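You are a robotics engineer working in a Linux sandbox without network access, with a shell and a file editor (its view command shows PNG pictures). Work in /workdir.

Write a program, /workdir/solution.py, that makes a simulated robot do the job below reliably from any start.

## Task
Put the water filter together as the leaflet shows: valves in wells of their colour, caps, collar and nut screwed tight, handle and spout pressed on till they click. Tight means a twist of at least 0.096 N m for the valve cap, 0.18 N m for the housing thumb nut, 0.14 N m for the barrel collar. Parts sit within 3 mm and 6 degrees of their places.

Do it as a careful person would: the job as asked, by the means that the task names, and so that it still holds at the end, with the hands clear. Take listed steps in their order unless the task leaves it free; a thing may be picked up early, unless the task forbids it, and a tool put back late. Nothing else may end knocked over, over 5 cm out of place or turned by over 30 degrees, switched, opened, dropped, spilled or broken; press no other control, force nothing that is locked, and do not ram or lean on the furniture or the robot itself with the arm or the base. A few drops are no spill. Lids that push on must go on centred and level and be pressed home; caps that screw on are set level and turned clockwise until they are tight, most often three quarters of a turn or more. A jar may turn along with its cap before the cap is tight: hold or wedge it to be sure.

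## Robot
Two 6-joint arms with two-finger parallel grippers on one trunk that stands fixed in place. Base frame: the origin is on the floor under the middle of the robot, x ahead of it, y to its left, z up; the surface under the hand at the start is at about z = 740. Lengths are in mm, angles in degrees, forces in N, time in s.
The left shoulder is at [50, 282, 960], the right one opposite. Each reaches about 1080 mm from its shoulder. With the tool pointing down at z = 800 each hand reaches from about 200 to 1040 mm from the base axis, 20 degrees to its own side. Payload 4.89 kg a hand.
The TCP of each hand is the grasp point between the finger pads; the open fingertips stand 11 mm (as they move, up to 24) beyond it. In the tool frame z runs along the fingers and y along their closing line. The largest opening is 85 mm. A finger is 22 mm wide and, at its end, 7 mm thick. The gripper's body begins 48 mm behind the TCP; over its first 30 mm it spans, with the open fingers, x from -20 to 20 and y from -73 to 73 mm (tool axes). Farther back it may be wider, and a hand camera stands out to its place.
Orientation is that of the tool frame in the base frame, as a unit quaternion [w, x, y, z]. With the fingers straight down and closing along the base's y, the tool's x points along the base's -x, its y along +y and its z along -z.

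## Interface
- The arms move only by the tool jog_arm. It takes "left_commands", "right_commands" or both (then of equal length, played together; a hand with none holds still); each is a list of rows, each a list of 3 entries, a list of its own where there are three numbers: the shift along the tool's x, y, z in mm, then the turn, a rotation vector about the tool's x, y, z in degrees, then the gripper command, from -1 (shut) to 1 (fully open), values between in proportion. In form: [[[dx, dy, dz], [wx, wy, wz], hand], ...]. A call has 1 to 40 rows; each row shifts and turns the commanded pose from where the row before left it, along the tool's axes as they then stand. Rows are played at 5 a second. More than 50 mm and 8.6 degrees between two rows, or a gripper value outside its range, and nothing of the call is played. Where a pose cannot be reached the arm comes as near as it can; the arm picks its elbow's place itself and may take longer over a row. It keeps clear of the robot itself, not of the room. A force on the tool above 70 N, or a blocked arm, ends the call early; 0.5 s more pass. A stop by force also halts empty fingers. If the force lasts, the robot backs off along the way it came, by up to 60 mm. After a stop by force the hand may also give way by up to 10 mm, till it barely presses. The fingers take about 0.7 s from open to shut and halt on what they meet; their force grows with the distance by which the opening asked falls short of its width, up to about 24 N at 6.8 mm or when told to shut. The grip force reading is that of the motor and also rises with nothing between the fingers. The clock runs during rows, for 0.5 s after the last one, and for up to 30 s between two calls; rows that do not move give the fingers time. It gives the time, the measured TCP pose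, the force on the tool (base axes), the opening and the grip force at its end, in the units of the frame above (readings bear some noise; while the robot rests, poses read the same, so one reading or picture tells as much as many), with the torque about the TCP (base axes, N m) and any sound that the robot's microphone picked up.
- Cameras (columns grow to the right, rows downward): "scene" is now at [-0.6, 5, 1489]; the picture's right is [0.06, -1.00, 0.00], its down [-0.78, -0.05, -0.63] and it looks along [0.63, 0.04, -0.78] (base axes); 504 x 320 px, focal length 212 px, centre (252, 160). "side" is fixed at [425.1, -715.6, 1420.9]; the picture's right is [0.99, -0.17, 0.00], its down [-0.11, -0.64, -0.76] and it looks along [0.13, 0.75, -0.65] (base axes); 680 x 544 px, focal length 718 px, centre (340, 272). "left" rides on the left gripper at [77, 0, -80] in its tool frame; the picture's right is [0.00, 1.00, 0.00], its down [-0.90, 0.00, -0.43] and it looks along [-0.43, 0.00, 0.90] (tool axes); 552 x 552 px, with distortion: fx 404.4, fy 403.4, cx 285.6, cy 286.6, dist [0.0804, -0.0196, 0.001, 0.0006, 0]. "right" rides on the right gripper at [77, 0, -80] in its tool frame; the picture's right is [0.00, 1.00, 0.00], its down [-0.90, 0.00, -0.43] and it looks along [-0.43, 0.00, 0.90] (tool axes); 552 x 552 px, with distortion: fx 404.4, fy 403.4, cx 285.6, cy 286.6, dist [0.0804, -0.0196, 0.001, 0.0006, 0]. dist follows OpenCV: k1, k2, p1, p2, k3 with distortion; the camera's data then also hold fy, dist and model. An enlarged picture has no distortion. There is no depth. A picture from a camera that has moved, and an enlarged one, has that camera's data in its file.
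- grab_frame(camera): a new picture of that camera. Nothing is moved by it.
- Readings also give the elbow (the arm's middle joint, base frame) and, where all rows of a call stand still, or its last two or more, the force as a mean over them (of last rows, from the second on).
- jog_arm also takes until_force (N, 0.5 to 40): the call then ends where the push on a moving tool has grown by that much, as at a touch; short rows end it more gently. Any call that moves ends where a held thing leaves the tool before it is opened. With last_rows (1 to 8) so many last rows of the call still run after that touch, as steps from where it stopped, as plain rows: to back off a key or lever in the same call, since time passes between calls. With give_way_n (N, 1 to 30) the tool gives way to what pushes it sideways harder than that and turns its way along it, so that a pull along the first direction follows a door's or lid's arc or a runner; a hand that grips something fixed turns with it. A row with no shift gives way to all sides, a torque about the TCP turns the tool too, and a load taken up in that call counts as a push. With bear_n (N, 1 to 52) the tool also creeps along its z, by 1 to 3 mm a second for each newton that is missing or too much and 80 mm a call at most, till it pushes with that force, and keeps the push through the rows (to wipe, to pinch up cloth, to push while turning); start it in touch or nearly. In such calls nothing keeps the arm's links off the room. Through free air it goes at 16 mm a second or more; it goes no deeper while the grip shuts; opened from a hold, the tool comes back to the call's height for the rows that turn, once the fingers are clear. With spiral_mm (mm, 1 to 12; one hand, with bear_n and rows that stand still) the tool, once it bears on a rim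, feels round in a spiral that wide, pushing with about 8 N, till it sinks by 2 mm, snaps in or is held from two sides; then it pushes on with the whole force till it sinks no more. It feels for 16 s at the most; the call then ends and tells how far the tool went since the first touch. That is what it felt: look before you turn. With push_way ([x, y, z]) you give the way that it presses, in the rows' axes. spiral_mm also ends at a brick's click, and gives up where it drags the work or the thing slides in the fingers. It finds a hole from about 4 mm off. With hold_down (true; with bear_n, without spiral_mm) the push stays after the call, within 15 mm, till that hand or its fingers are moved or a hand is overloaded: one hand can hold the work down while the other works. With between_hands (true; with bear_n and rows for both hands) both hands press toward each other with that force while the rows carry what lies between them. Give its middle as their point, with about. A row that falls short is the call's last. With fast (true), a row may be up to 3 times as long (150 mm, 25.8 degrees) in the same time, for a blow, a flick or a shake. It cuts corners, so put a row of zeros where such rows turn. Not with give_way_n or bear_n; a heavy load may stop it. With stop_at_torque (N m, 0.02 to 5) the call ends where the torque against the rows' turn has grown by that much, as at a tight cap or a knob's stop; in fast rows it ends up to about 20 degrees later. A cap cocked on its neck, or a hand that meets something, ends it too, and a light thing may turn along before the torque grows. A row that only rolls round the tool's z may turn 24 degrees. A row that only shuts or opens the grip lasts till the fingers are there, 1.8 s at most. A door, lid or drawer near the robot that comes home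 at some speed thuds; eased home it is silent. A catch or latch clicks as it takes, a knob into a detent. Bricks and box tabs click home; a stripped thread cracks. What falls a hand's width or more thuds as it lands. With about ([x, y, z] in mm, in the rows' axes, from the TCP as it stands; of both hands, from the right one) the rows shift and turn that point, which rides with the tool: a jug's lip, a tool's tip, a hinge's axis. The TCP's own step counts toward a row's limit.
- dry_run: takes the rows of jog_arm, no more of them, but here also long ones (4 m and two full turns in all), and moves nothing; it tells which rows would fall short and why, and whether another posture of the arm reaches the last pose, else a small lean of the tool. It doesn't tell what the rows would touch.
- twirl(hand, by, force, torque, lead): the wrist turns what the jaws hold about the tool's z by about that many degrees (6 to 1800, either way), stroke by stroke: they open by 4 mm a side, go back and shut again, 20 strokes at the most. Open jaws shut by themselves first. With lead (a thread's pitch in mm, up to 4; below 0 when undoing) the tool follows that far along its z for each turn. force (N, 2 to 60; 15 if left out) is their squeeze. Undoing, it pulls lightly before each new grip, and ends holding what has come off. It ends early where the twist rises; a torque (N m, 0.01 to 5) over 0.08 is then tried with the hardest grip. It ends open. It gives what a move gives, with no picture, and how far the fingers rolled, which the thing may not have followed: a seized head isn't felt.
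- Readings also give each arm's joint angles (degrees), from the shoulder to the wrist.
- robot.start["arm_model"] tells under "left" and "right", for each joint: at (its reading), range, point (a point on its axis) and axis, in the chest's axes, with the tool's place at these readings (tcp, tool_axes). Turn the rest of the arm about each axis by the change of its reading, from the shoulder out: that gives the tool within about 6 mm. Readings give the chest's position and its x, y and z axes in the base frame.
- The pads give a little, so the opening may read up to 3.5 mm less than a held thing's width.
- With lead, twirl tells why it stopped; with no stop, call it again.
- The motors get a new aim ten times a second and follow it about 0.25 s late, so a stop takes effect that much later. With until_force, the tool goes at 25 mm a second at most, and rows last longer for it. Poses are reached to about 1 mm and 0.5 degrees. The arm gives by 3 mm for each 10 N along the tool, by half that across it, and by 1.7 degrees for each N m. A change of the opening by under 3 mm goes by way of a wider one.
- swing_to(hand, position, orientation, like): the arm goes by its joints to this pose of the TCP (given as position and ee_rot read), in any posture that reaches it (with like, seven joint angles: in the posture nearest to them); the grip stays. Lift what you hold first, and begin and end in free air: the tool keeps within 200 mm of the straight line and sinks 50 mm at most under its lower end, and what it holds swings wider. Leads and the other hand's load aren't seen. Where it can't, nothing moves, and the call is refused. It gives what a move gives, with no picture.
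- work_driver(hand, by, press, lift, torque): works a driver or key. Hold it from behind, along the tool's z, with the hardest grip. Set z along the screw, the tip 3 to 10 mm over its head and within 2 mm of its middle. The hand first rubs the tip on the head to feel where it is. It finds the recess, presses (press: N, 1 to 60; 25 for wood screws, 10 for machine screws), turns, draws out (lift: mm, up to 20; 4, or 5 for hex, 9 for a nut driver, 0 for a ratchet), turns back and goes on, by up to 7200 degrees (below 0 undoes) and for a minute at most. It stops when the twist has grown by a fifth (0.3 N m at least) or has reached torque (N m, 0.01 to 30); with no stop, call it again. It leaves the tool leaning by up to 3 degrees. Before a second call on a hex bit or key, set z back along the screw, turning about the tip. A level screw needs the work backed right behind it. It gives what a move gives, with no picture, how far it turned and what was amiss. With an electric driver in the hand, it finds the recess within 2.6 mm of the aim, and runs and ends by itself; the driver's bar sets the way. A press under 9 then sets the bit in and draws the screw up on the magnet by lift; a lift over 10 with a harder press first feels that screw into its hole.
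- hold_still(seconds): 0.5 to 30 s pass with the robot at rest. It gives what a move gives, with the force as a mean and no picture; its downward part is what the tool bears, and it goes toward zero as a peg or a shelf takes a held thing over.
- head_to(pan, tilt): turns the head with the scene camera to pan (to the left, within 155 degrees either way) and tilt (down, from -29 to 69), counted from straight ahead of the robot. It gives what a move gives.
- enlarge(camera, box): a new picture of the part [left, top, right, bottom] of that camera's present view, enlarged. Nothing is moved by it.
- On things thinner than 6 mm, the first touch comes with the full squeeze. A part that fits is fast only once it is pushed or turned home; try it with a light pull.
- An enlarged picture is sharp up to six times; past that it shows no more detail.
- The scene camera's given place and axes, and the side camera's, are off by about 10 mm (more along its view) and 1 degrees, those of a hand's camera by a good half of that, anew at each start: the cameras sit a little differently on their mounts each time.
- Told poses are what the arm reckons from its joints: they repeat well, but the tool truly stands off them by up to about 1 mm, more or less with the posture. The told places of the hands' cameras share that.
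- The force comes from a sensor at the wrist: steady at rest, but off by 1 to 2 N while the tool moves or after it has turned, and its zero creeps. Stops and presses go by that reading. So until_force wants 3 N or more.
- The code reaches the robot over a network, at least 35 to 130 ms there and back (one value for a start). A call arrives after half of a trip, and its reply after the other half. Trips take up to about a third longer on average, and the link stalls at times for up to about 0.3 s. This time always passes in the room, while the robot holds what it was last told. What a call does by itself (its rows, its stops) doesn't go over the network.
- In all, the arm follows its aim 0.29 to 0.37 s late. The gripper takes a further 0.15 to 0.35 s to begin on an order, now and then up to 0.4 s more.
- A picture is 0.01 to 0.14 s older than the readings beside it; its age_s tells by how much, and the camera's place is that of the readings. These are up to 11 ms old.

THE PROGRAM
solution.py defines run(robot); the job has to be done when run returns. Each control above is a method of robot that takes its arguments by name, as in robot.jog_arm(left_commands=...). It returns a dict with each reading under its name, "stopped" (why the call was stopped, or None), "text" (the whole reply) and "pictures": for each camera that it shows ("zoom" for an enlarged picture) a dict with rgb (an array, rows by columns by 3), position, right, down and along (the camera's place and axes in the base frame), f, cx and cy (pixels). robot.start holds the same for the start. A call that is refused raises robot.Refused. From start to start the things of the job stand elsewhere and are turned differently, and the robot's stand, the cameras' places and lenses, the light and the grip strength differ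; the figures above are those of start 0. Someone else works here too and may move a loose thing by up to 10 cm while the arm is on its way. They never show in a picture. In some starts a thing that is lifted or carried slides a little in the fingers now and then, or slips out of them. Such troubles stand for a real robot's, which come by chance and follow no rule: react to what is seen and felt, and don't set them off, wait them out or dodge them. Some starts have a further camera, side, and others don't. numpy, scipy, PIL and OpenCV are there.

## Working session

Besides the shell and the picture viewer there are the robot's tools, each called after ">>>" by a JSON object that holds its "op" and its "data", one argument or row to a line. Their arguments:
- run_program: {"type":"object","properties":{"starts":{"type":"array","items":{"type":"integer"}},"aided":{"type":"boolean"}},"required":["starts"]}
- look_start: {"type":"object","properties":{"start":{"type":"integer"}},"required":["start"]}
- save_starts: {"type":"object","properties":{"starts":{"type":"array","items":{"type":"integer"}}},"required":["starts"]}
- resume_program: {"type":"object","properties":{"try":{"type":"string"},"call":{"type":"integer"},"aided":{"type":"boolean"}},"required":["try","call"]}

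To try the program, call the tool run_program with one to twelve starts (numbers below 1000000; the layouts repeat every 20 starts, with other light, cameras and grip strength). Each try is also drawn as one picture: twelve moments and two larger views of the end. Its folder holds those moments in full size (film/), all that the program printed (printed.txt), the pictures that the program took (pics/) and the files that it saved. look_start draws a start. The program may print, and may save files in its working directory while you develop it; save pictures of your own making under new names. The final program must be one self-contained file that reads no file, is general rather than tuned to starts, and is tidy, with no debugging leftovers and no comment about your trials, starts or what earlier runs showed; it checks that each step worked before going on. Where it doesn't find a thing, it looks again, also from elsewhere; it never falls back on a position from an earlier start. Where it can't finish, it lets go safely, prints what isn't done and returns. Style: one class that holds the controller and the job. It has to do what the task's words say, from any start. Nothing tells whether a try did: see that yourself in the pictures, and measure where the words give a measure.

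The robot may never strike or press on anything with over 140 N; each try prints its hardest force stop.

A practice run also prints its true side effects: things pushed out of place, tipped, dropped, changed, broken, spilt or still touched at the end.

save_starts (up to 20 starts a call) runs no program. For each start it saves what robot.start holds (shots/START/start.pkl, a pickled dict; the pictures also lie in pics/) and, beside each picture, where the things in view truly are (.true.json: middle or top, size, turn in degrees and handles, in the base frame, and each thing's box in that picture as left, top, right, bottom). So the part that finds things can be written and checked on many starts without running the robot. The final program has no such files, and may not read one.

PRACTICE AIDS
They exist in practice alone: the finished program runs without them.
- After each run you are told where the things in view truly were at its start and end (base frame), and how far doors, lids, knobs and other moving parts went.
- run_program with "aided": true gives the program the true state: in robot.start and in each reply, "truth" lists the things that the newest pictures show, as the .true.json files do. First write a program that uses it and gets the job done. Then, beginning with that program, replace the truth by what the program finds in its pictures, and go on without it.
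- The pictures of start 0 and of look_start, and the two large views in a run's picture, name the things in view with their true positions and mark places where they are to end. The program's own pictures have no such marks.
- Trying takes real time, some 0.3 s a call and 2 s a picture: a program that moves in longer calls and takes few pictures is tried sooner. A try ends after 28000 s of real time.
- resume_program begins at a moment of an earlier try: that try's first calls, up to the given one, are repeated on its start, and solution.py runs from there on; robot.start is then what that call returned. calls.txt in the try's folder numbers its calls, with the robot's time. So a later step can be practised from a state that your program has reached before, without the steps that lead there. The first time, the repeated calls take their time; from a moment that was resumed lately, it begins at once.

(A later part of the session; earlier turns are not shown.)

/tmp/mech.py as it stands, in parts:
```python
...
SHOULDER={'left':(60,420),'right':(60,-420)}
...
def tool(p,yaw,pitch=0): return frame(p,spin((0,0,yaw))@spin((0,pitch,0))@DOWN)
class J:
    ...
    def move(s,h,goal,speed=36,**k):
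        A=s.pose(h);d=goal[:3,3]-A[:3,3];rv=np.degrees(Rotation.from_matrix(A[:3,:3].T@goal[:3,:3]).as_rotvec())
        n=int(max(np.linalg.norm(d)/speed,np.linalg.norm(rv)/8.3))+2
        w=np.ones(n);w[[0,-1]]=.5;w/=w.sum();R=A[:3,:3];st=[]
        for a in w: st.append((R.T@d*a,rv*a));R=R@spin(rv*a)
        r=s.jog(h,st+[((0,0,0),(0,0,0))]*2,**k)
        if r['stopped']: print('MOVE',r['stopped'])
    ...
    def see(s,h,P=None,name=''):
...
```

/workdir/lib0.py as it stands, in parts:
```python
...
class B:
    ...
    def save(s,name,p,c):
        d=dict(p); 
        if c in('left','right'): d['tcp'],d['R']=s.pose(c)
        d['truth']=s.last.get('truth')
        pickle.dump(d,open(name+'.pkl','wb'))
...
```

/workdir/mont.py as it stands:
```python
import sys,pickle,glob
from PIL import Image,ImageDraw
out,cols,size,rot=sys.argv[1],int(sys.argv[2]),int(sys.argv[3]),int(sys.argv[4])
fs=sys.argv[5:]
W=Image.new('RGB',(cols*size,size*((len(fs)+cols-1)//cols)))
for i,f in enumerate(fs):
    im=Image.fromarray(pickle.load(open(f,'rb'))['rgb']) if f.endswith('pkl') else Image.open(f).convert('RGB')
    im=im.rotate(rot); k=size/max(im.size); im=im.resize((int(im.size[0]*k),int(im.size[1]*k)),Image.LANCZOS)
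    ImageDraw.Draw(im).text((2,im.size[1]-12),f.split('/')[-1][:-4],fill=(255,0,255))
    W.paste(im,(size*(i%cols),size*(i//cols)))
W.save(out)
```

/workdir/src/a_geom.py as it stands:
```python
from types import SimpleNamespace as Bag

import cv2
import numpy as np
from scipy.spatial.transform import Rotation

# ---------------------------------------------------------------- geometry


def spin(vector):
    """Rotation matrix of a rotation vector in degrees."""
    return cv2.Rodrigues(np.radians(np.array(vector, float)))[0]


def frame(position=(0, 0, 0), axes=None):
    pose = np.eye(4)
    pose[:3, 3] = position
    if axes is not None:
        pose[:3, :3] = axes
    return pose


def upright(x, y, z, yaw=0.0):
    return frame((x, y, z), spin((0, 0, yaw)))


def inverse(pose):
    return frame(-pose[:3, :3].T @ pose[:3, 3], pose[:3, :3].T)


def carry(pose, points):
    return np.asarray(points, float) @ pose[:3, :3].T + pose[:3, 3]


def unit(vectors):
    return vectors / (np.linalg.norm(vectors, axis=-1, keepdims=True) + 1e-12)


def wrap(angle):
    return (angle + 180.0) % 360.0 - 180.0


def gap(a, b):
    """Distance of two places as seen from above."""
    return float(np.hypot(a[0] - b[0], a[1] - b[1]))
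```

```bash
cd /workdir; cut -c1-420 runs/006*/printed.txt
```

```text
left [ -1.18  -4.79   1.4    0.03  -0.19   0.03 444.61  39.54 739.98 -86.93] 0.8026905829596412
right [ -3.21  -2.17  -2.01  -0.37   0.19  -0.04 444.03  39.3  740.   -87.21] 0.8438834951456311
blue valve left pick [ 0.12  0.19  0.   -0.  ] 0.67 free [-0.13 -0.    0.22 -0.  ] 0.68
    grip 62.2 [  30.73 -202.55   35.52] [0.0, -0.3, -0.2] [0.05, -0.01, -0.01] 12.7 42.9 j6 49.7 []
    held [ 0.09  0.19 35.5 ] [ 0.33 -0.27  0.   -0.   -0.01] 0.55 free [-0.18 -0.31  0.61 -0.18 -0.28] 0.7
    goal [ 0.49 -0.04 -0.01] 0.66 free [ 0.56  0.06 -0.28] 0.66
    miss [-0.08  0.12  0.13]
    down 0.5 78.5 [-0.02  0.59 61.62] [0.0, 0.4, 0.5] [-0.08, -0.01, -0.01] 12.7 42.4 j6 83.1 ["stopped in row 16 (left hand): the force on the tool changed by as much as was asked; the commanded pose now lies on the row's line, as far along as the tool got"]
    open 80.1 [-0.02  0.59 61.62] [0.1, 0.5, -0.4] [-0.08, 0.02, 0.0] 25.2 0.0 j6 83.1 []
    truth filter base [-6.48 -0.26 61.02] -87.0 0 [740.0, 863.0]
    truth blue valve [-0.43  0.42 37.02] 92.0 0 [766.0, 788.0]
red valve left pick [-0.5  -0.54 -0.    0.  ] 0.61 free [ 0.43 -0.   -0.7  -0.  ] 0.72
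    grip 95.2 [ 234.89 -100.55   35.72] [-1.0, 0.4, -0.3] [-0.05, -0.14, 0.02] 12.7 42.7 j6 53.0 []
    held [ 0.22 -0.21 35.7 ] [-0.01  0.02  0.    0.   -0.  ] 0.57 free [-0.45  0.04  0.51 -0.07 -0.15] 0.67
    goal [ 0.24 -0.5  -0.  ] 0.66 free [ 0.25 -0.51 -0.03] 0.66
    miss [ 0.21 -0.04 -0.38]
    down 0.4 112.2 [-119.7     0.51   61.72] [-0.7, -0.6, 0.7] [0.09, -0.14, 0.0] 12.7 42.5 j6 -29.5 ["stopped in row 16 (left hand): the force on the tool changed by as much as was asked; the commanded pose now lies on the row's line, as far along as the tool got"]
    open 113.8 [-119.7     0.51   61.72] [-0.8, -0.7, 0.3] [0.11, -0.1, 0.0] 25.7 0.0 j6 -29.5 []
    truth filter base [-6.48 -0.26 61.02] -87.0 0 [740.0, 863.0]
    truth red valve [-119.59    0.81   37.02] -36.0 0 [766.0, 788.0]
valve cap left pick [ 0.39  0.32 -0.    0.02] 0.62 free [ 0.08  0.01 -0.12 -0.  ] 0.61
    grip 128.7 [-133.89 -164.97   34.22] [0.8, -0.2, 0.4] [0.01, 0.09, 0.0] 30.0 43.3 j6 26.3 []
    held [ 0.31 -0.02 34.2 ] [-0.42 -0.07  0.01  0.01 -0.03] 0.76 free [-0.48 -0.07  0.09  0.05 -0.13] 0.76
    goal [ 0.17  0.   -0.  ] 0.56 free [ 0.19  0.03 -0.08] 0.56
    miss [ 0.06 -0.31 -0.09]
    down 9.1 145.6 [ 0.57  0.56 68.92] [0.1, 0.9, -0.6] [-0.09, 0.0, -0.01] 30.0 42.7 j6 83.1 ["stopped in row 19 (left hand): the force on the tool changed by as much as was asked; the commanded pose now lies on the row's line, as far along as the tool got"]
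    twirl 11.1 158.7 [ 0.88 -1.26 70.92] [-0.5, -3.8, -0.4] [0.11, 0.05, 0.11] 44.4 0.0 j6 61.6 ['fingers rolled: 18.0', 'strokes: 2', 'stopped: the twist at the wrist rose to the torque asked for']
    open 160.5 [ 0.27 -1.42 71.42] [-2.2, -1.7, 0.3] [0.05, 0.05, 0.17] 43.2 0.0 j6 61.4 []
    truth filter base [-9.48 -0.1  61.02] -87.0 0 [740.0, 863.0]
    truth valve cap [-200.5   172.39   13.02] -124.0 0 [740.0, 767.0]
    truth valve cap [-2.43  0.52 46.02] 134.0 0 [772.0, 799.0]
valve cap left pick [ 0.05 -0.23 -0.01  0.06] 0.51 free [ 0.27  0.02 -0.43 -0.  ] 0.61
    grip 175.7 [-200.06  171.37   34.22] [1.0, -0.2, 0.5] [0.03, 0.15, 0.0] 30.5 42.9 j6 3.8 []
    held [-1.12  0.47 34.21] [-0.01 -0.47  0.01  0.   -0.01] 0.5 free [-0.5  -0.47  0.6   0.23 -0.08] 0.7
    goal [ 0.99  2.2  -0.  ] 0.51 free [ 1.04  2.16 -0.16] 0.51
    miss [ 0.21 -0.    0.1 ]
    down 6.9 192.6 [-123.22    0.3    66.72] [-2.3, -0.6, -1.1] [0.11, -0.14, 0.02] 30.5 42.7 j6 -29.9 ["stopped in row 20 (left hand): the force on the tool changed by as much as was asked; the commanded pose now lies on the row's line, as far along as the tool got"]
    twirl 6.9 199.2 [-123.25    1.6    66.72] [0.7, -1.2, 1.7] [0.18, 0.16, 0.02] 45.1 0.0 j6 -89.9 ['fingers rolled: 60.0', 'strokes: 1']
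    twirl 51.1 250.5 [-119.7     0.51  110.92] [0.4, -0.1, 0.3] [0.0, -0.04, 0.0] 85.2 0.1 j6 -6.4 ['stopped: the force on the tool changed by as much as was asked; the commanded pose is now the measured one', 'fingers rolled: 94.0', 'strokes: 2']
    open 252.2 [-120.47    1.05  110.92] [-1.1, -0.4, -1.4] [0.04, -0.17, -0.03] 43.7 0.0 j6 -6.4 []
    truth filter base [-7.48 -0.21 61.02] -87.0 0 [740.0, 863.0]
    truth valve cap [-120.58    0.86   45.02] 30.0 0 [771.0, 798.0]
    truth valve cap [-0.49 -0.58 46.02] 134.0 0 [772.0, 799.0]
seal right pick [-0.51 -0.59 -0.01  0.06] 0.71 free [-0.02  0.27 -0.71 -0.  ] 0.93
    grip 271.8 [ 132.13 -132.21   38.5 ] [0.5, -0.3, -0.8] [0.04, 0.06, -0.02] 42.0 43.2 j6 -57.6 []
    held [-0.51 -0.09 20.71] [-0.22  0.02  0.   -0.01  0.  ] 0.66 free [-0.39  0.02  0.4  -0.9  -0.04] 0.81
    goal [-1.18  0.26 -0.  ] 0.62 free [-1.2   0.23  0.08] 0.63
    miss [ 0.13 -0.14  0.09]
    down 34.1 298.2 [64.12 -1.15 80.4 ] [-0.8, 1.3, -1.0] [-0.18, -0.12, -0.01] 42.0 42.7 j6 -21.0 []
    open 299.8 [64.12 -1.15 80.4 ] [-0.9, 1.7, -0.3] [-0.25, -0.14, 0.0] 53.5 0.1 j6 -21.0 []
    truth filter base [-7.69  0.34 61.  ] -87.0 0 [740.0, 863.0]
    truth seal [  61.15 -128.16   20.  ] -90.0 0 [758.0, 763.0]
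    truth seal [63.37 -0.11 28.  ] -130.0 0 [766.0, 771.0]
carbon core left pick [-0.48  0.17 -0.    0.02] 0.65 free [ 0.61  0.01 -1.3  -0.01] 0.88
    grip 320.9 [-18.25 153.49  66.12] [-0.4, 0.5, 0.8] [-0.09, -0.05, -0.01] 22.1 42.3 j6 21.3 []
    held [ 0.91  0.17 66.1 ] [-0.07 -0.31  0.    0.03 -0.  ] 0.43 free [-0.74 -0.28  0.57  0.17 -0.46] 0.68
    goal [-1.33  0.03 -0.  ] 0.82 free [-1.19  0.25 -0.62] 0.82
    miss [ 0.61 -0.28 -0.49]
    down 24.6 349.8 [ 63.5   -0.71 116.32] [-0.6, -0.4, -0.2] [0.04, -0.06, 0.0] 22.1 42.8 j6 88.7 ["stopped in row 37 (left hand): the force on the tool changed by as much as was asked; the commanded pose now lies on the row's line, as far along as the tool got"]
    open 351.4 [ 63.49  -0.81 116.42] [-0.4, -0.5, 0.2] [0.06, -0.08, 0.0] 34.8 0.0 j6 88.7 []
    truth filter base [-7.48 -0.21 61.02] -87.0 0 [740.0, 863.0]
    truth carbon core [63.58 -1.02 66.02] -74.0 0 [771.0, 840.0]
ceramic element right pick [-1.08  0.29 -0.02  0.09] 0.75 free [ 0.25 -0.02 -0.56 -0.01] 0.84
    grip 372.1 [309.9  107.63  63.8 ] [0.0, 0.0, -0.3] [-0.02, 0.0, 0.01] 42.0 42.3 j6 2.3 []
    held [-0.44  0.16 63.82] [-0.08 -0.33  0.02  0.02 -0.07] 0.64 free [-0.3  -0.3   0.38  0.04  0.  ] 0.76
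    goal [-1.29  0.63 -0.  ] 0.73 free [-1.17  0.8  -0.59] 0.75
    miss [-0.35  0.09  0.46]
    down 5.4 406.1 [63.7  -1.63 94.8 ] [0.1, 0.8, 0.1] [-0.08, 0.0, -0.01] 42.0 42.5 j6 -21.2 ["stopped in row 18 (right hand): the force on the tool changed by as much as was asked; the commanded pose now lies on the row's line, as far along as the tool got"]
    open 407.9 [63.69 -1.73 94.8 ] [-0.2, 0.9, 0.1] [-0.13, -0.02, -0.01] 54.0 0.0 j6 -21.2 []
    truth filter base [-7.69  0.34 61.  ] -87.0 0 [740.0, 863.0]
    truth ceramic element [63.37 -0.11 66.  ] 50.0 0 [771.0, 841.0]
seal right pick [-0.1  -0.51 -0.01  0.06] 0.71 free [-0.01  0.29 -0.79 -0.  ] 0.92
    grip 422.9 [  62.1 -129.1   38.1] [-0.1, 0.2, -0.1] [-0.03, -0.02, 0.01] 42.0 42.9 j6 -49.9 []
    held [-0.52 -0.89 20.31] [-0.24  0.73  0.   -0.02 -0.  ] 0.59 free [-0.34  0.76  0.26 -2.   -0.06] 0.79
    goal [-0.88  0.52  0.  ] 0.7 free [-1.44 -0.27  1.81] 0.61
    miss [-0.08 -0.03  0.29]
    down 76.5 440.6 [ 63.51  -1.42 122.4 ] [-0.6, 0.0, 0.4] [0.04, -0.07, -0.01] 42.0 43.0 j6 -21.0 ["stopped in row 27 (right hand): the force on the tool changed by as much as was asked; the commanded pose now lies on the row's line, as far along as the tool got"]
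    open 442.2 [ 63.51  -1.42 122.4 ] [-0.1, 0.3, -0.2] [-0.04, -0.01, -0.02] 54.7 0.0 j6 -21.0 []
    truth filter base [-7.69  0.34 61.  ] -87.0 0 [740.0, 863.0]
    truth seal [ 63.37  -0.11 103.  ] -127.0 0 [841.0, 846.0]
    truth seal [63.37 -0.11 28.  ] -130.0 0 [766.0, 771.0]
filter housing left pick [-0.51  0.25 -0.01  0.05] 0.6 free [ 0.32  0.06 -0.81 -0.  ] 0.72
    grip 462.8 [-104.19  102.93   74.82] [-0.4, 0.1, -0.2] [-0.01, -0.03, 0.0] 52.1 42.4 j6 15.3 []
MOVE stopped in row 10 (left hand): the held thing left the tool; the commanded pose is now the measured one
    held [-0.69  0.3  74.81] [ 0.83  0.03  0.    0.   -0.  ] 0.08 free [ 0.76 -0.07  0.13  0.4   0.12] 0.08
    goal [-0.99  0.26  0.  ] 0.68 free [-1.12  0.04  0.83] 0.68
    miss [ 0.51  0.35 -0.19]
    down 46.4 488.4 [ 64.11  -0.45 146.82] [-0.2, -0.3, -0.1] [0.04, -0.06, -0.01] 0.0 26.2 j6 88.6 ["stopped in row 18 (left hand): the force on the tool changed by as much as was asked; the commanded pose now lies on the row's line, as far along as the tool got"]
    open 490.1 [ 64.01  -0.44 146.92] [-0.1, -0.7, -1.2] [0.11, -0.02, -0.01] 63.6 0.0 j6 88.6 []
    truth filter base [-7.48 -0.21 61.02] -87.0 0 [740.0, 863.0]
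    truth filter housing [ 55.53 184.68  26.02] -132.0 90 [729.0, 803.0]
housing thumb nut left pick [-0.06  0.1  -0.    0.02] 0.42 free [ 0.28  0.05 -0.52 -0.  ] 0.51
    grip 504.6 [-154.42  -88.46   27.42] [-0.1, -0.2, 0.5] [0.0, -0.01, 0.0] 29.3 42.7 j6 17.4 []
    held [-0.05  0.1  27.4 ] [ 0.96 -0.19  0.   -0.01  0.01] 0.36 free [-0.26 -0.22  1.84 -0.14  0.61] 0.64
    goal [-0.85 -0.01 -0.  ] 0.71 free [-0.81  0.04 -0.11] 0.7
    miss [-0.68 -0.16  0.21]
    down 93.2 519.2 [ 64.16  -1.35 146.22] [-3.1, 0.7, 0.5] [-0.09, -0.12, 0.0] 29.3 42.6 j6 88.7 ["stopped in row 9 (left hand): the force on the tool changed by as much as was asked; the commanded pose now lies on the row's line, as far along as the tool got"]
    twirl 93.1 525.8 [ 63.53  -0.01 146.12] [0.0, 0.0, 1.6] [0.02, 0.05, 0.02] 43.9 0.2 j6 28.3 ['fingers rolled: 60.0', 'strokes: 1']
    twirl 90.3 581.4 [ 63.04  -1.79 143.32] [2.8, 0.2, 6.0] [0.07, 0.53, 0.08] 43.9 0.0 j6 -151.4 ['fingers rolled: 900.0', 'strokes: 6']
    twirl 88.6 647.2 [ 63.96  -1.44 141.62] [2.6, 0.3, 5.9] [0.05, 0.52, 0.09] 43.9 0.2 j6 -150.6 ['fingers rolled: 900.0', 'strokes: 6']
    twirl 87.8 685.8 [ 63.28  -1.1  140.82] [2.6, 0.0, 4.6] [0.08, 0.49, 0.05] 43.9 0.0 j6 -59.9 ['fingers rolled: 296.0', 'strokes: 4', 'stopped: the twist at the wrist rose to the torque asked for']
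    open 687.6 [ 63.28  -1.1  140.82] [2.4, 0.0, 4.8] [0.08, 0.47, 0.07] 42.0 0.0 j6 -59.9 []
    truth filter base [-7.48 -0.21 61.02] -88.0 0 [740.0, 863.0]
    truth housing thumb nut [ 63.53  -2.02 117.02] -21.0 0 [850.0, 865.0]
piston left pick [ 0.23  0.29 -0.   -0.  ] 0.65 free [ 0.42 -0.04 -1.32 -0.  ] 0.75
    grip 703.1 [-279.97   94.94  118.22] [0.4, -0.8, 0.1] [0.14, 0.05, 0.01] 12.0 42.9 j6 -4.8 []
    held [  0.17  -0.69 108.2 ] [ 0.47  0.63  0.01  0.05 -0.19] 0.55 free [ 0.32  0.79  0.34  0.18 -0.26] 0.62
    goal [0.13 0.51 0.  ] 0.76 free [0.05 0.38 0.55] 0.75
    miss [ 0.19 -0.17  0.5 ]
    down 0.4 733.3 [-61.11   0.57 134.22] [0.6, 0.3, -1.1] [-0.01, 0.1, 0.0] 12.0 42.6 j6 77.1 ["stopped in row 40 (left hand): the force on the tool changed by as much as was asked; the commanded pose now lies on the row's line, as far along as the tool got"]
    open 734.8 [-61.11   0.57 134.22] [0.4, 0.1, -1.3] [-0.02, 0.07, 0.0] 24.7 0.1 j6 77.1 []
    truth filter base [-7.48 -0.21 61.02] -88.0 0 [740.0, 863.0]
    truth piston [-60.51   0.64  82.02] -7.0 0 [766.0, 878.0]
barrel collar left pick [-0.06  0.14 -0.    0.02] 0.47 free [ 0.47 -0.03 -0.75 -0.  ] 0.53
    grip 751.0 [-450.06    2.63   23.82] [-0.4, -1.4, -1.1] [0.16, -0.05, 0.0] 48.5 42.2 j6 -31.7 []
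    held [ 0.07  0.04 23.81] [-0.45 -0.25  0.01  0.02  0.04] 0.42 free [-0.83 -0.14  0.61 -0.31  0.19] 0.64
    goal [0.2  0.43 0.  ] 0.6 free [0.13 0.31 0.4 ] 0.61
    miss [0.31 0.03 0.7 ]
    down 74.5 774.8 [-60.03   0.31 123.92] [-0.7, -0.5, 1.0] [0.01, -0.02, -0.01] 48.5 42.3 j6 77.1 ["stopped in row 6 (left hand): the force on the tool changed by as much as was asked; the commanded pose now lies on the row's line, as far along as the tool got"]
    twirl 74.6 781.7 [-60.55  -0.06 124.02] [1.9, 0.6, 2.9] [-0.06, 0.32, 0.02] 71.5 0.0 j6 17.3 ['fingers rolled: 60.0', 'strokes: 1']
    twirl 71.1 849.3 [-60.43   0.23 120.52] [0.8, -0.2, 1.9] [0.04, 0.17, 0.01] 71.3 0.2 j6 18.3 ['fingers rolled: 900.0', 'strokes: 7']
    twirl 70.8 877.0 [-60.18  -0.68 120.22] [1.1, 0.0, 2.4] [0.01, 0.23, 0.02] 71.3 0.1 j6 14.7 ['fingers rolled: 176.0', 'strokes: 4', 'stopped: the twist at the wrist rose to the torque asked for']
    open 878.5 [-60.18  -0.68 120.22] [1.4, 0.2, 2.7] [-0.02, 0.26, 0.02] 61.2 0.0 j6 14.7 []
    truth filter base [-7.85 -7.2  61.02] -95.0 0 [740.0, 863.0]
    truth barrel collar [-60.51   0.64 100.02] -112.0 0 [831.0, 848.0]
pump handle left pick [-0.31 -0.36 -0.01  0.07] 0.52 free [ 0.26  0.07 -0.53 -0.  ] 0.72
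    grip 893.5 [-233.2  -119.48   32.52] [-2.0, 0.5, 7.1] [-0.09, 0.01, -0.01] 41.5 42.8 j6 4.2 []
    held [ 0.17 -0.23 32.52] [-0.24  0.14  0.01  0.    0.01] 0.42 free [-0.56  0.23  0.48 -0.21  0.13] 0.56
    goal [-0.53 -0.38  0.  ] 0.1 free [-0.77 -0.97  1.57] 0.1
    miss [ 0.06 -0.02  0.29]
    down 98.7 910.6 [-59.45  -0.12 156.82] [1.6, 1.1, -2.1] [-0.25, -0.15, 0.0] 41.5 42.7 j6 77.6 ['heard: snap', "stopped in row 21 (left hand): the force on the tool changed by as much as was asked; the commanded pose now lies on the row's line, as far along as the tool got"]
    press 10 98.6 913.0 [-59.25  -0.13 156.72] [0.7, 2.0, 9.0] [-0.11, -0.08, -0.01] 41.5 42.6 j6 77.7 []
    press 20 98.5 915.4 [-59.23   0.17 156.62] [-0.8, 1.0, 19.3] [-0.03, 0.05, -0.01] 41.5 43.3 j6 77.6 []
    press 30 98.5 917.8 [-58.7    0.84 156.62] [-2.8, 2.4, 30.1] [-0.04, 0.15, 0.0] 41.5 43.0 j6 77.6 []
    press 40 98.1 920.1 [-58.47   1.23 156.22] [-2.4, 3.8, 39.8] [0.0, 0.07, -0.01] 41.5 42.9 j6 77.7 []
    open 922.5 [-58.77   1.35 156.62] [-0.5, 0.4, -0.3] [-0.08, -0.07, -0.02] 54.5 0.0 j6 77.6 []
    truth filter base [-7.85 -7.2  61.02] -95.0 0 [740.0, 863.0]
    truth pump handle [-60.51   0.64 141.02] -151.0 0 [864.0, 897.0]
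spout left pick [ 0.26 -0.5  -0.   -0.15] 0.67 free [ 0.09 -0.05 -0.25 -0.02] 0.67
    grip 939.1 [-226.07   -7.3    29.52] [-0.4, 0.0, 0.5] [-0.01, -0.04, 0.01] 22.8 42.8 j6 -25.3 []
    held [ 0.31 -0.13 29.5 ] [ 0.08 -0.29  0.    0.07 -0.01] 0.45 free [-0.8  -0.12  1.04 -0.09 -1.16] 0.6
    goal [-0.2  -3.93 -0.  ] 0.02 free [-0.46 -4.2  -0.14] 0.04
    miss [-0.27 -0.22 -0.19]
    down 6.5 957.5 [131.19  -0.84  61.62] [0.0, -0.3, -0.4] [0.0, -0.02, 0.0] 22.8 42.6 j6 133.3 ["stopped in row 19 (left hand): the force on the tool changed by as much as was asked; the commanded pose now lies on the row's line, as far along as the tool got"]
    press 10 6.4 959.9 [131.19  -0.74  61.52] [-1.6, 2.0, 8.8] [0.04, 0.16, -0.01] 22.8 42.8 j6 133.2 []
    press 20 6.3 962.3 [131.2   -0.64  61.42] [-2.2, 1.6, 19.8] [0.01, 0.43, 0.02] 22.8 42.3 j6 133.1 []
    press 30 6.1 964.6 [131.2   -0.54  61.22] [-4.0, 3.4, 31.4] [0.11, 0.69, -0.01] 22.8 42.8 j6 133.0 []
    press 40 6.0 967.0 [131.21  -0.44  61.12] [-4.6, 4.9, 39.8] [0.17, 0.99, 0.0] 22.8 43.0 j6 132.9 []
    open 969.4 [131.02  -0.13  61.22] [1.2, 0.6, -0.5] [-0.01, -0.17, -0.02] 35.3 0.0 j6 132.9 []
    truth filter base [-7.85 -7.2  61.02] -96.0 0 [740.0, 863.0]
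    truth spout [143.63  -2.31  57.02] -88.0 0 [766.0, 828.0]
```

```bash
cd /workdir
awk '$2>455 && $2<480' runs/006_start5/calls.txt; python3 - <<'E'
from PIL import Image
W=Image.new('RGB',(400*5,254*4))
for s in range(20): W.paste(Image.open(f'shots/{s}/pics/000_scene.png').resize((400,254),Image.LANCZOS),(400*(s%5),254*(s//5)))
W.save('v/m.png')
E
cat shots/2/pics/000_side.json; python3 mont.py v/m2.png 7 280 0 runs/006_start5/*held.pkl; ls -l --time-style=full-iso runs/006_start5/pics | awk 'NR%16==0{print $7,$9}'
```

```text
181 455.7 s jog_arm
182 455.8 s enlarge
183 457.6 s jog_arm
184 460.4 s jog_arm
185 462.8 s jog_arm
186 464.9 s jog_arm
187 467.2 s jog_arm
188 470.4 s jog_arm
189 472.0 s jog_arm
190 472.1 s enlarge
191 473.7 s jog_arm
192 475.5 s jog_arm
{"position": [822.4, 655.5, 1916.1], "right": [-0.8783, 0.4782, 0.0], "down": [0.3995, 0.7337, -0.5495], "along": [-0.2628, -0.4826, -0.8355], "f": 747.3, "cx": 340.0, "cy": 272.0, "age_s": 0.123}00:00:00.000000000 013_left.json
00:00:00.000000000 045_zoom.json
00:00:00.000000000 105_zoom.json
00:00:00.000000000 171_left.json
00:00:00.000000000 228_zoom.json
00:00:00.000000000 286_zoom.json
00:00:00.000000000 352_left.json
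```

View /workdir/v/m.png

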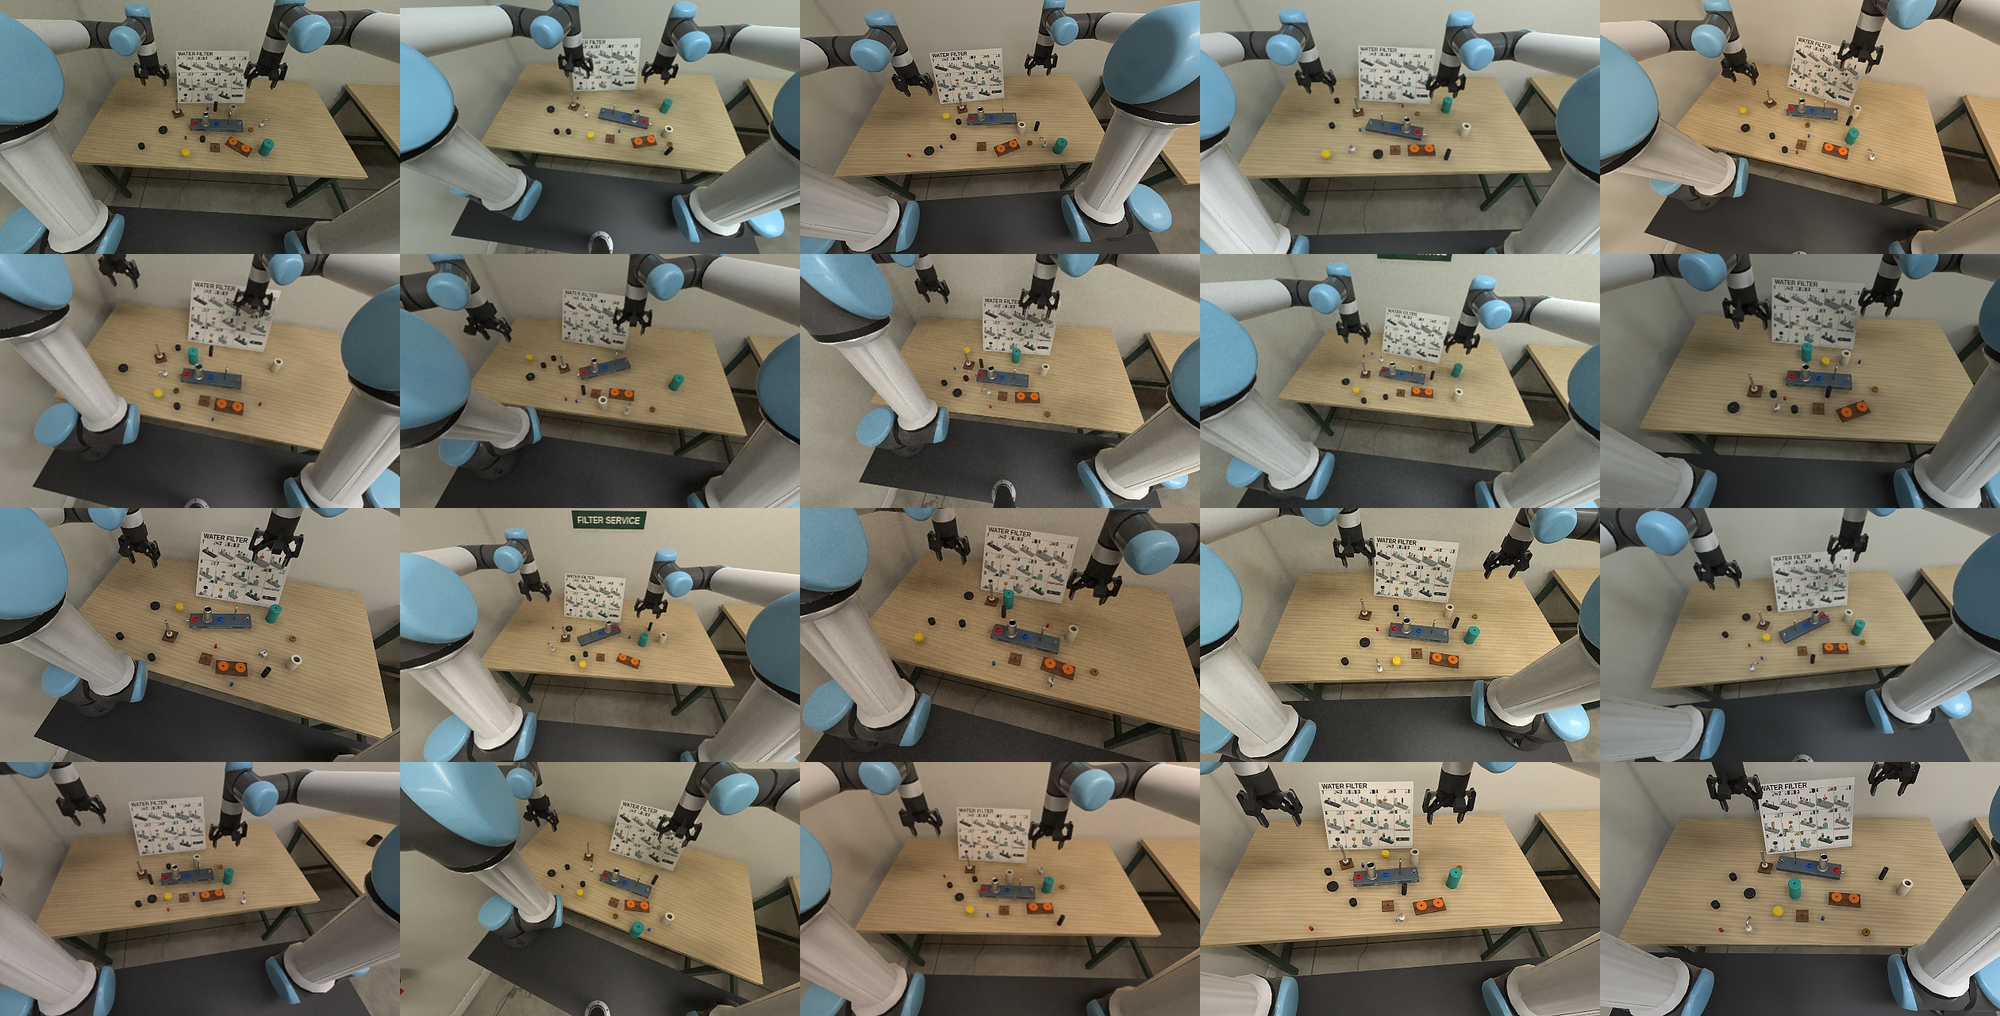

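View /workdir/v/m2.png

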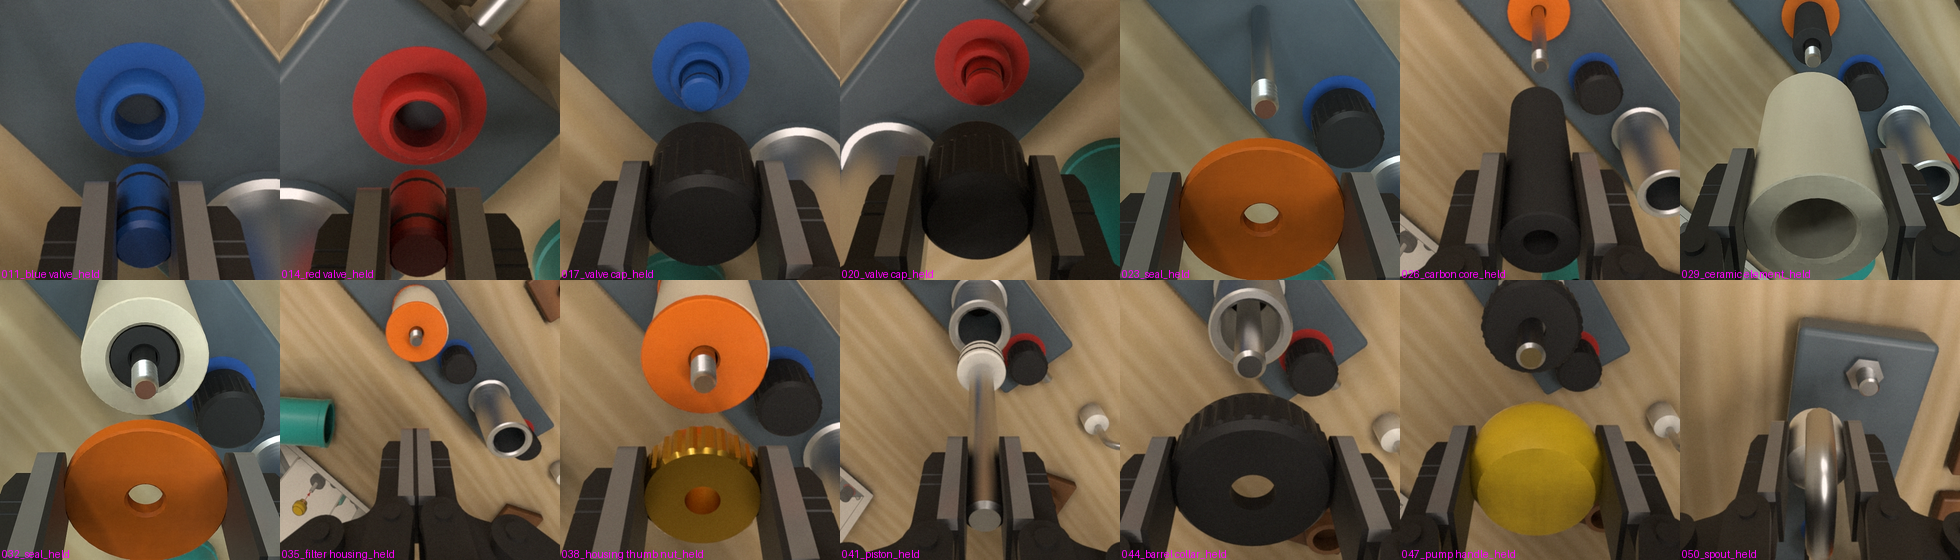

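```bash
cd /workdir; sed '/^def run(robot)/,$d' /tmp/mech.py > mechlib.py; cp /tmp/mech.py mech.py; cat > main.py <<'E'
import time
def run(robot):
    t0=time.time()
    s=J(robot)
    pickle.dump(robot.start['truth'],open('truth.pk','wb'))
    park=lambda h:s.move(h,tool((400,SHOULDER[h][1]*1.15,1090),0))
    park('right')
    for h,k in (('left',1),('right',-1)):
        for x,y in [(720,370),(720,90),(480,90),(480,370)]:
            s.move(h,tool((x,k*y,1090),0,14),48);s.see(h,name=h)
    print('real',round(time.time()-t0))
E
cat src/a_geom.py src/b_parts.py src/c_edges.py mechlib.py main.py > solution.py
```

```text
(no output)
```

>>> {"op": "run_program", "data": {
  "starts": [0,3,7,8,11,19],
  "aided": true
}}

```text
start 0: the program ran to its end; ended at 24 s after 17 calls; force stops 0; side effects: none; picture: runs/007_start0/film.png
truly, at the start (base frame, mm): filter base middle [616.0, -50.0, 801.0], turned -89.0 degrees; red valve middle [523.0, 103.0, 751.0], turned -133.0 degrees; blue valve middle [749.0, -7.0, 751.0], turned -108.0 degrees; seal middle [507.0, -141.0, 760.0], turned -123.0 degrees; seal middle [469.0, -200.0, 760.0], turned -123.0 degrees; carbon core middle [743.0, -52.0, 775.0], turned 64.0 degrees; ceramic element middle [713.0, -148.0, 775.0], turned -143.0 degrees; filter housing middle [466.0, -294.0, 782.0], turned -79.0 degrees; piston middle [701.0, 170.0, 806.0], turned -65.0 degrees; valve cap middle [457.0, 319.0, 753.0], turned -60.0 degrees; valve cap middle [518.0, 15.0, 753.0], turned 80.0 degrees; housing thumb nut middle [602.0, -247.0, 747.0], turned -63.0 degrees; barrel collar middle [569.0, 232.0, 748.0], turned -54.0 degrees; pump handle middle [426.0, 93.0, 756.0], turned -54.0 degrees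; spout middle [636.0, -321.0, 771.0], turned -77.0 degrees; piston stand middle [701.0, 170.0, 752.0], turned -65.0 degrees
truly, at the end (base frame, mm): filter base middle [616.0, -50.0, 801.0], turned -89.0 degrees; red valve middle [523.0, 103.0, 751.0], turned -133.0 degrees; blue valve middle [749.0, -7.0, 751.0], turned -108.0 degrees; seal middle [507.0, -141.0, 760.0], turned -123.0 degrees; seal middle [469.0, -200.0, 760.0], turned -123.0 degrees; carbon core middle [743.0, -52.0, 775.0], turned 64.0 degrees; ceramic element middle [713.0, -148.0, 775.0], turned -143.0 degrees; filter housing middle [466.0, -294.0, 782.0], turned -79.0 degrees; piston middle [701.0, 170.0, 806.0], turned -65.0 degrees; valve cap middle [457.0, 319.0, 753.0], turned -60.0 degrees; valve cap middle [518.0, 15.0, 753.0], turned 80.0 degrees; housing thumb nut middle [602.0, -247.0, 747.0], turned -63.0 degrees; barrel collar middle [569.0, 232.0, 748.0], turned -54.0 degrees; pump handle middle [426.0, 93.0, 756.0], turned -54.0 degrees; spout middle [636.0, -321.0, 771.0], turned -77.0 degrees; seal rest middle [488.0, -170.0, 753.0], turned -123.0 degrees
real 23

start 3: the program ran to its end; ended at 24 s after 17 calls; force stops 0; side effects: none; picture: runs/007_start3/film.png
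truly, at the start (base frame, mm): filter base middle [646.0, -6.0, 801.0], turned 76.0 degrees; red valve middle [825.0, -47.0, 751.0], turned 91.0 degrees; blue valve middle [650.0, 179.0, 751.0], turned 78.0 degrees; seal middle [522.0, -89.0, 760.0], turned -90.0 degrees; seal middle [522.0, -159.0, 760.0], turned -90.0 degrees; carbon core middle [476.0, -234.0, 775.0], turned 107.0 degrees; ceramic element middle [615.0, -347.0, 775.0], turned -77.0 degrees; filter housing middle [797.0, -291.0, 782.0], turned 26.0 degrees; piston middle [783.0, 205.0, 806.0], turned -78.0 degrees; valve cap middle [680.0, 327.0, 753.0], turned 75.0 degrees; valve cap middle [875.0, 338.0, 753.0], turned 156.0 degrees; housing thumb nut middle [764.0, -125.0, 747.0], turned 26.0 degrees; barrel collar middle [503.0, 80.0, 748.0], turned 78.0 degrees; pump handle middle [499.0, 316.0, 756.0], turned -34.0 degrees; spout middle [512.0, 201.0, 771.0], turned 170.0 degrees; seal rest middle [522.0, -124.0, 753.0], turned -90.0 degrees
truly, at the end (base frame, mm): filter base middle [646.0, -6.0, 801.0], turned 76.0 degrees; red valve middle [825.0, -47.0, 751.0], turned 91.0 degrees; blue valve middle [650.0, 179.0, 751.0], turned 78.0 degrees; seal middle [522.0, -89.0, 760.0], turned -90.0 degrees; seal middle [522.0, -159.0, 760.0], turned -90.0 degrees; carbon core middle [476.0, -234.0, 775.0], turned 107.0 degrees; ceramic element middle [615.0, -347.0, 775.0], turned -77.0 degrees; filter housing middle [797.0, -291.0, 782.0], turned 26.0 degrees; piston middle [783.0, 205.0, 806.0], turned -78.0 degrees; valve cap middle [680.0, 327.0, 753.0], turned 75.0 degrees; valve cap middle [875.0, 338.0, 753.0], turned 156.0 degrees; housing thumb nut middle [764.0, -125.0, 747.0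], turned 26.0 degrees; barrel collar middle [503.0, 80.0, 748.0], turned 78.0 degrees; pump handle middle [499.0, 316.0, 756.0], turned -34.0 degrees; spout middle [512.0, 201.0, 771.0], turned 170.0 degrees; seal rest middle [522.0, -124.0, 753.0], turned -90.0 degrees
real 21

start 7: the program ran to its end; ended at 24 s after 17 calls; force stops 0; side effects: none; picture: runs/007_start7/film.png
truly, at the start (base frame, mm): filter base middle [431.0, 70.0, 801.0], turned -91.0 degrees; red valve middle [257.0, 105.0, 751.0], turned 161.0 degrees; blue valve middle [467.0, 352.0, 751.0], turned -151.0 degrees; seal middle [329.0, -46.0, 760.0], turned -85.0 degrees; seal middle [336.0, -115.0, 760.0], turned -85.0 degrees; carbon core middle [503.0, 195.0, 775.0], turned -23.0 degrees; ceramic element middle [498.0, -166.0, 775.0], turned 161.0 degrees; filter housing middle [578.0, -2.0, 782.0], turned 13.0 degrees; piston middle [505.0, 275.0, 806.0], turned -96.0 degrees; valve cap middle [364.0, 382.0, 753.0], turned -10.0 degrees; valve cap middle [408.0, 269.0, 753.0], turned -110.0 degrees; housing thumb nut middle [250.0, -182.0, 747.0], turned -68.0 degrees; barrel collar middle [315.0, 296.0, 748.0], turned -81.0 degrees; pump handle middle [605.0, 310.0, 756.0], turned 98.0 degrees; spout middle [328.0, 139.0, 771.0], turned 110.0 degrees; leaflet middle [728.0, 2.0, 873.0], turned -89.0 degrees
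truly, at the end (base frame, mm): filter base middle [431.0, 70.0, 801.0], turned -91.0 degrees; red valve middle [257.0, 105.0, 751.0], turned 161.0 degrees; blue valve middle [467.0, 352.0, 751.0], turned -151.0 degrees; seal middle [329.0, -46.0, 760.0], turned -85.0 degrees; seal middle [336.0, -115.0, 760.0], turned -85.0 degrees; carbon core middle [503.0, 195.0, 775.0], turned -23.0 degrees; ceramic element middle [498.0, -166.0, 775.0], turned 161.0 degrees; filter housing middle [578.0, -2.0, 782.0], turned 13.0 degrees; piston middle [505.0, 275.0, 806.0], turned -96.0 degrees; valve cap middle [364.0, 382.0, 753.0], turned -10.0 degrees; valve cap middle [408.0, 269.0, 753.0], turned -110.0 degrees; housing thumb nut middle [250.0, -182.0, 747.0], turned -68.0 degrees; barrel collar middle [315.0, 296.0, 748.0], turned -81.0 degrees; pump handle middle [605.0, 310.0, 756.0], turned 98.0 degrees; spout middle [328.0, 139.0, 771.0], turned 110.0 degrees; piston stand middle [505.0, 275.0, 752.0], turned -96.0 degrees
real 23

start 8: the program ran to its end; ended at 24 s after 17 calls; force stops 0; side effects: none; picture: runs/007_start8/film.png
truly, at the start (base frame, mm): filter base middle [658.0, 64.0, 801.0], turned -97.0 degrees; red valve middle [811.0, 349.0, 751.0], turned -58.0 degrees; blue valve middle [844.0, 296.0, 751.0], turned 11.0 degrees; seal middle [541.0, -39.0, 760.0], turned -90.0 degrees; seal middle [541.0, -109.0, 760.0], turned -90.0 degrees; carbon core middle [661.0, -131.0, 775.0], turned 98.0 degrees; ceramic element middle [527.0, -266.0, 775.0], turned 169.0 degrees; filter housing middle [716.0, -286.0, 782.0], turned -175.0 degrees; piston middle [644.0, 292.0, 806.0], turned -82.0 degrees; valve cap middle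 [442.0, 248.0, 753.0], turned -22.0 degrees; valve cap middle [482.0, 132.0, 753.0], turned -167.0 degrees; housing thumb nut middle [748.0, -58.0, 747.0], turned 84.0 degrees; barrel collar middle [567.0, 397.0, 748.0], turned -10.0 degrees; pump handle middle [501.0, 308.0, 756.0], turned 179.0 degrees; spout middle [762.0, 213.0, 771.0], turned 172.0 degrees; piston stand middle [644.0, 292.0, 752.0], turned -82.0 degrees
truly, at the end (base frame, mm): filter base middle [658.0, 64.0, 801.0], turned -97.0 degrees; red valve middle [811.0, 349.0, 751.0], turned -58.0 degrees; blue valve middle [844.0, 296.0, 751.0], turned 11.0 degrees; seal middle [541.0, -39.0, 760.0], turned -90.0 degrees; seal middle [541.0, -109.0, 760.0], turned -90.0 degrees; carbon core middle [661.0, -131.0, 775.0], turned 98.0 degrees; ceramic element middle [527.0, -266.0, 775.0], turned 169.0 degrees; filter housing middle [716.0, -286.0, 782.0], turned -175.0 degrees; piston middle [644.0, 292.0, 806.0], turned -82.0 degrees; valve cap middle [442.0, 248.0, 753.0], turned -22.0 degrees; valve cap middle [482.0, 132.0, 753.0], turned -167.0 degrees; housing thumb nut middle [748.0, -58.0, 747.0], turned 84.0 degrees; barrel collar middle [567.0, 397.0, 748.0], turned -10.0 degrees; pump handle middle [501.0, 308.0, 756.0], turned 179.0 degrees; spout middle [762.0, 213.0, 771.0], turned 172.0 degrees; piston stand middle [644.0, 292.0, 752.0], turned -82.0 degrees
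real 22

start 11: the program ran to its end; ended at 24 s after 17 calls; force stops 0; side effects: none; picture: runs/007_start11/film.png
truly, at the start (base frame, mm): filter base middle [702.0, 62.0, 801.0], turned 120.0 degrees; red valve middle [740.0, 397.0, 751.0], turned 154.0 degrees; blue valve middle [691.0, -126.0, 751.0], turned -162.0 degrees; seal middle [525.0, -79.0, 760.0], turned -109.0 degrees; seal middle [502.0, -145.0, 760.0], turned -109.0 degrees; carbon core middle [777.0, -264.0, 775.0], turned 0.0 degrees; ceramic element middle [675.0, -323.0, 775.0], turned 7.0 degrees; filter housing middle [651.0, -204.0, 782.0], turned 18.0 degrees; piston middle [656.0, 290.0, 806.0], turned -81.0 degrees; valve cap middle [535.0, 139.0, 753.0], turned 97.0 degrees; valve cap middle [501.0, 208.0, 753.0], turned 60.0 degrees; housing thumb nut middle [728.0, -220.0, 747.0], turned -26.0 degrees; barrel collar middle [743.0, 286.0, 748.0], turned -6.0 degrees; pump handle middle [460.0, 143.0, 756.0], turned 30.0 degrees; spout middle [559.0, 351.0, 771.0], turned 57.0 degrees; seal rest middle [514.0, -112.0, 753.0], turned -109.0 degrees
truly, at the end (base frame, mm): filter base middle [702.0, 62.0, 801.0], turned 120.0 degrees; red valve middle [740.0, 397.0, 751.0], turned 154.0 degrees; blue valve middle [691.0, -126.0, 751.0], turned -162.0 degrees; seal middle [525.0, -79.0, 760.0], turned -109.0 degrees; seal middle [502.0, -145.0, 760.0], turned -109.0 degrees; carbon core middle [777.0, -264.0, 775.0], turned 0.0 degrees; ceramic element middle [675.0, -323.0, 775.0], turned 7.0 degrees; filter housing middle [651.0, -204.0, 782.0], turned 18.0 degrees; piston middle [656.0, 290.0, 806.0], turned -81.0 degrees; valve cap middle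 [535.0, 139.0, 753.0], turned 97.0 degrees; valve cap middle [501.0, 208.0, 753.0], turned 60.0 degrees; housing thumb nut middle [728.0, -220.0, 747.0], turned -26.0 degrees; barrel collar middle [743.0, 286.0, 748.0], turned -6.0 degrees; pump handle middle [460.0, 143.0, 756.0], turned 30.0 degrees; spout middle [559.0, 351.0, 771.0], turned 57.0 degrees; piston stand middle [656.0, 290.0, 752.0], turned -81.0 degrees
real 21

start 19: the program ran to its end; ended at 25 s after 17 calls; force stops 0; side effects: none; picture: runs/007_start19/film.png
truly, at the start (base frame, mm): filter base middle [560.0, -37.0, 801.0], turned 79.0 degrees; red valve middle [261.0, 308.0, 751.0], turned -59.0 degrees; blue valve middle [313.0, -80.0, 751.0], turned 20.0 degrees; seal middle [404.0, -140.0, 760.0], turned -95.0 degrees; seal middle [397.0, -210.0, 760.0], turned -95.0 degrees; carbon core middle [512.0, -349.0, 775.0], turned -107.0 degrees; ceramic element middle [441.0, -419.0, 775.0], turned 85.0 degrees; filter housing middle [428.0, 31.0, 782.0], turned 90.0 degrees; piston middle [566.0, 172.0, 806.0], turned -99.0 degrees; valve cap middle [509.0, 310.0, 753.0], turned -64.0 degrees; valve cap middle [369.0, 354.0, 753.0], turned 67.0 degrees; housing thumb nut middle [257.0, -239.0, 747.0], turned -151.0 degrees; barrel collar middle [427.0, 224.0, 748.0], turned -152.0 degrees; pump handle middle [338.0, 96.0, 756.0], turned 166.0 degrees; spout middle [279.0, 198.0, 771.0], turned -11.0 degrees; piston stand middle [566.0, 172.0, 752.0], turned -99.0 degrees
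truly, at the end (base frame, mm): filter base middle [560.0, -37.0, 801.0], turned 79.0 degrees; red valve middle [261.0, 308.0, 751.0], turned -59.0 degrees; blue valve middle [313.0, -80.0, 751.0], turned 20.0 degrees; seal middle [404.0, -140.0, 760.0], turned -95.0 degrees; seal middle [397.0, -210.0, 760.0], turned -95.0 degrees; carbon core middle [512.0, -349.0, 775.0], turned -107.0 degrees; ceramic element middle [441.0, -419.0, 775.0], turned 85.0 degrees; filter housing middle [428.0, 31.0, 782.0], turned 90.0 degrees; piston middle [566.0, 172.0, 806.0], turned -99.0 degrees; valve cap middle [509.0, 310.0, 753.0], turned -64.0 degrees; valve cap middle [369.0, 354.0, 753.0], turned 67.0 degrees; housing thumb nut middle [257.0, -239.0, 747.0], turned -151.0 degrees; barrel collar middle [427.0, 224.0, 748.0], turned -152.0 degrees; pump handle middle [338.0, 96.0, 756.0], turned 166.0 degrees; spout middle [279.0, 198.0, 771.0], turned -11.0 degrees; seal rest middle [400.0, -175.0, 753.0], turned -95.0 degrees
real 23
```

```bash
cd /workdir; ls -ld --time-style=full-iso runs/* | awk '{print $7,$9}'; python3 mont.py v/m.png 8 250 0 runs/*_start7/*.pkl runs/*_start8/*.pkl
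```

```text
00:16:01.918573616 runs/002_start5
00:17:45.242568976 runs/003_start5
00:21:16.366559495 runs/004_start5
00:26:06.850546449 runs/005_start5
00:57:13.838462605 runs/006_start5
00:59:29.149891298 runs/007_start0
00:59:45.850455778 runs/007_start11
00:59:29.170456527 runs/007_start19
00:59:27.570456599 runs/007_start3
00:59:28.322456565 runs/007_start7
00:59:46.550455747 runs/007_start8
```

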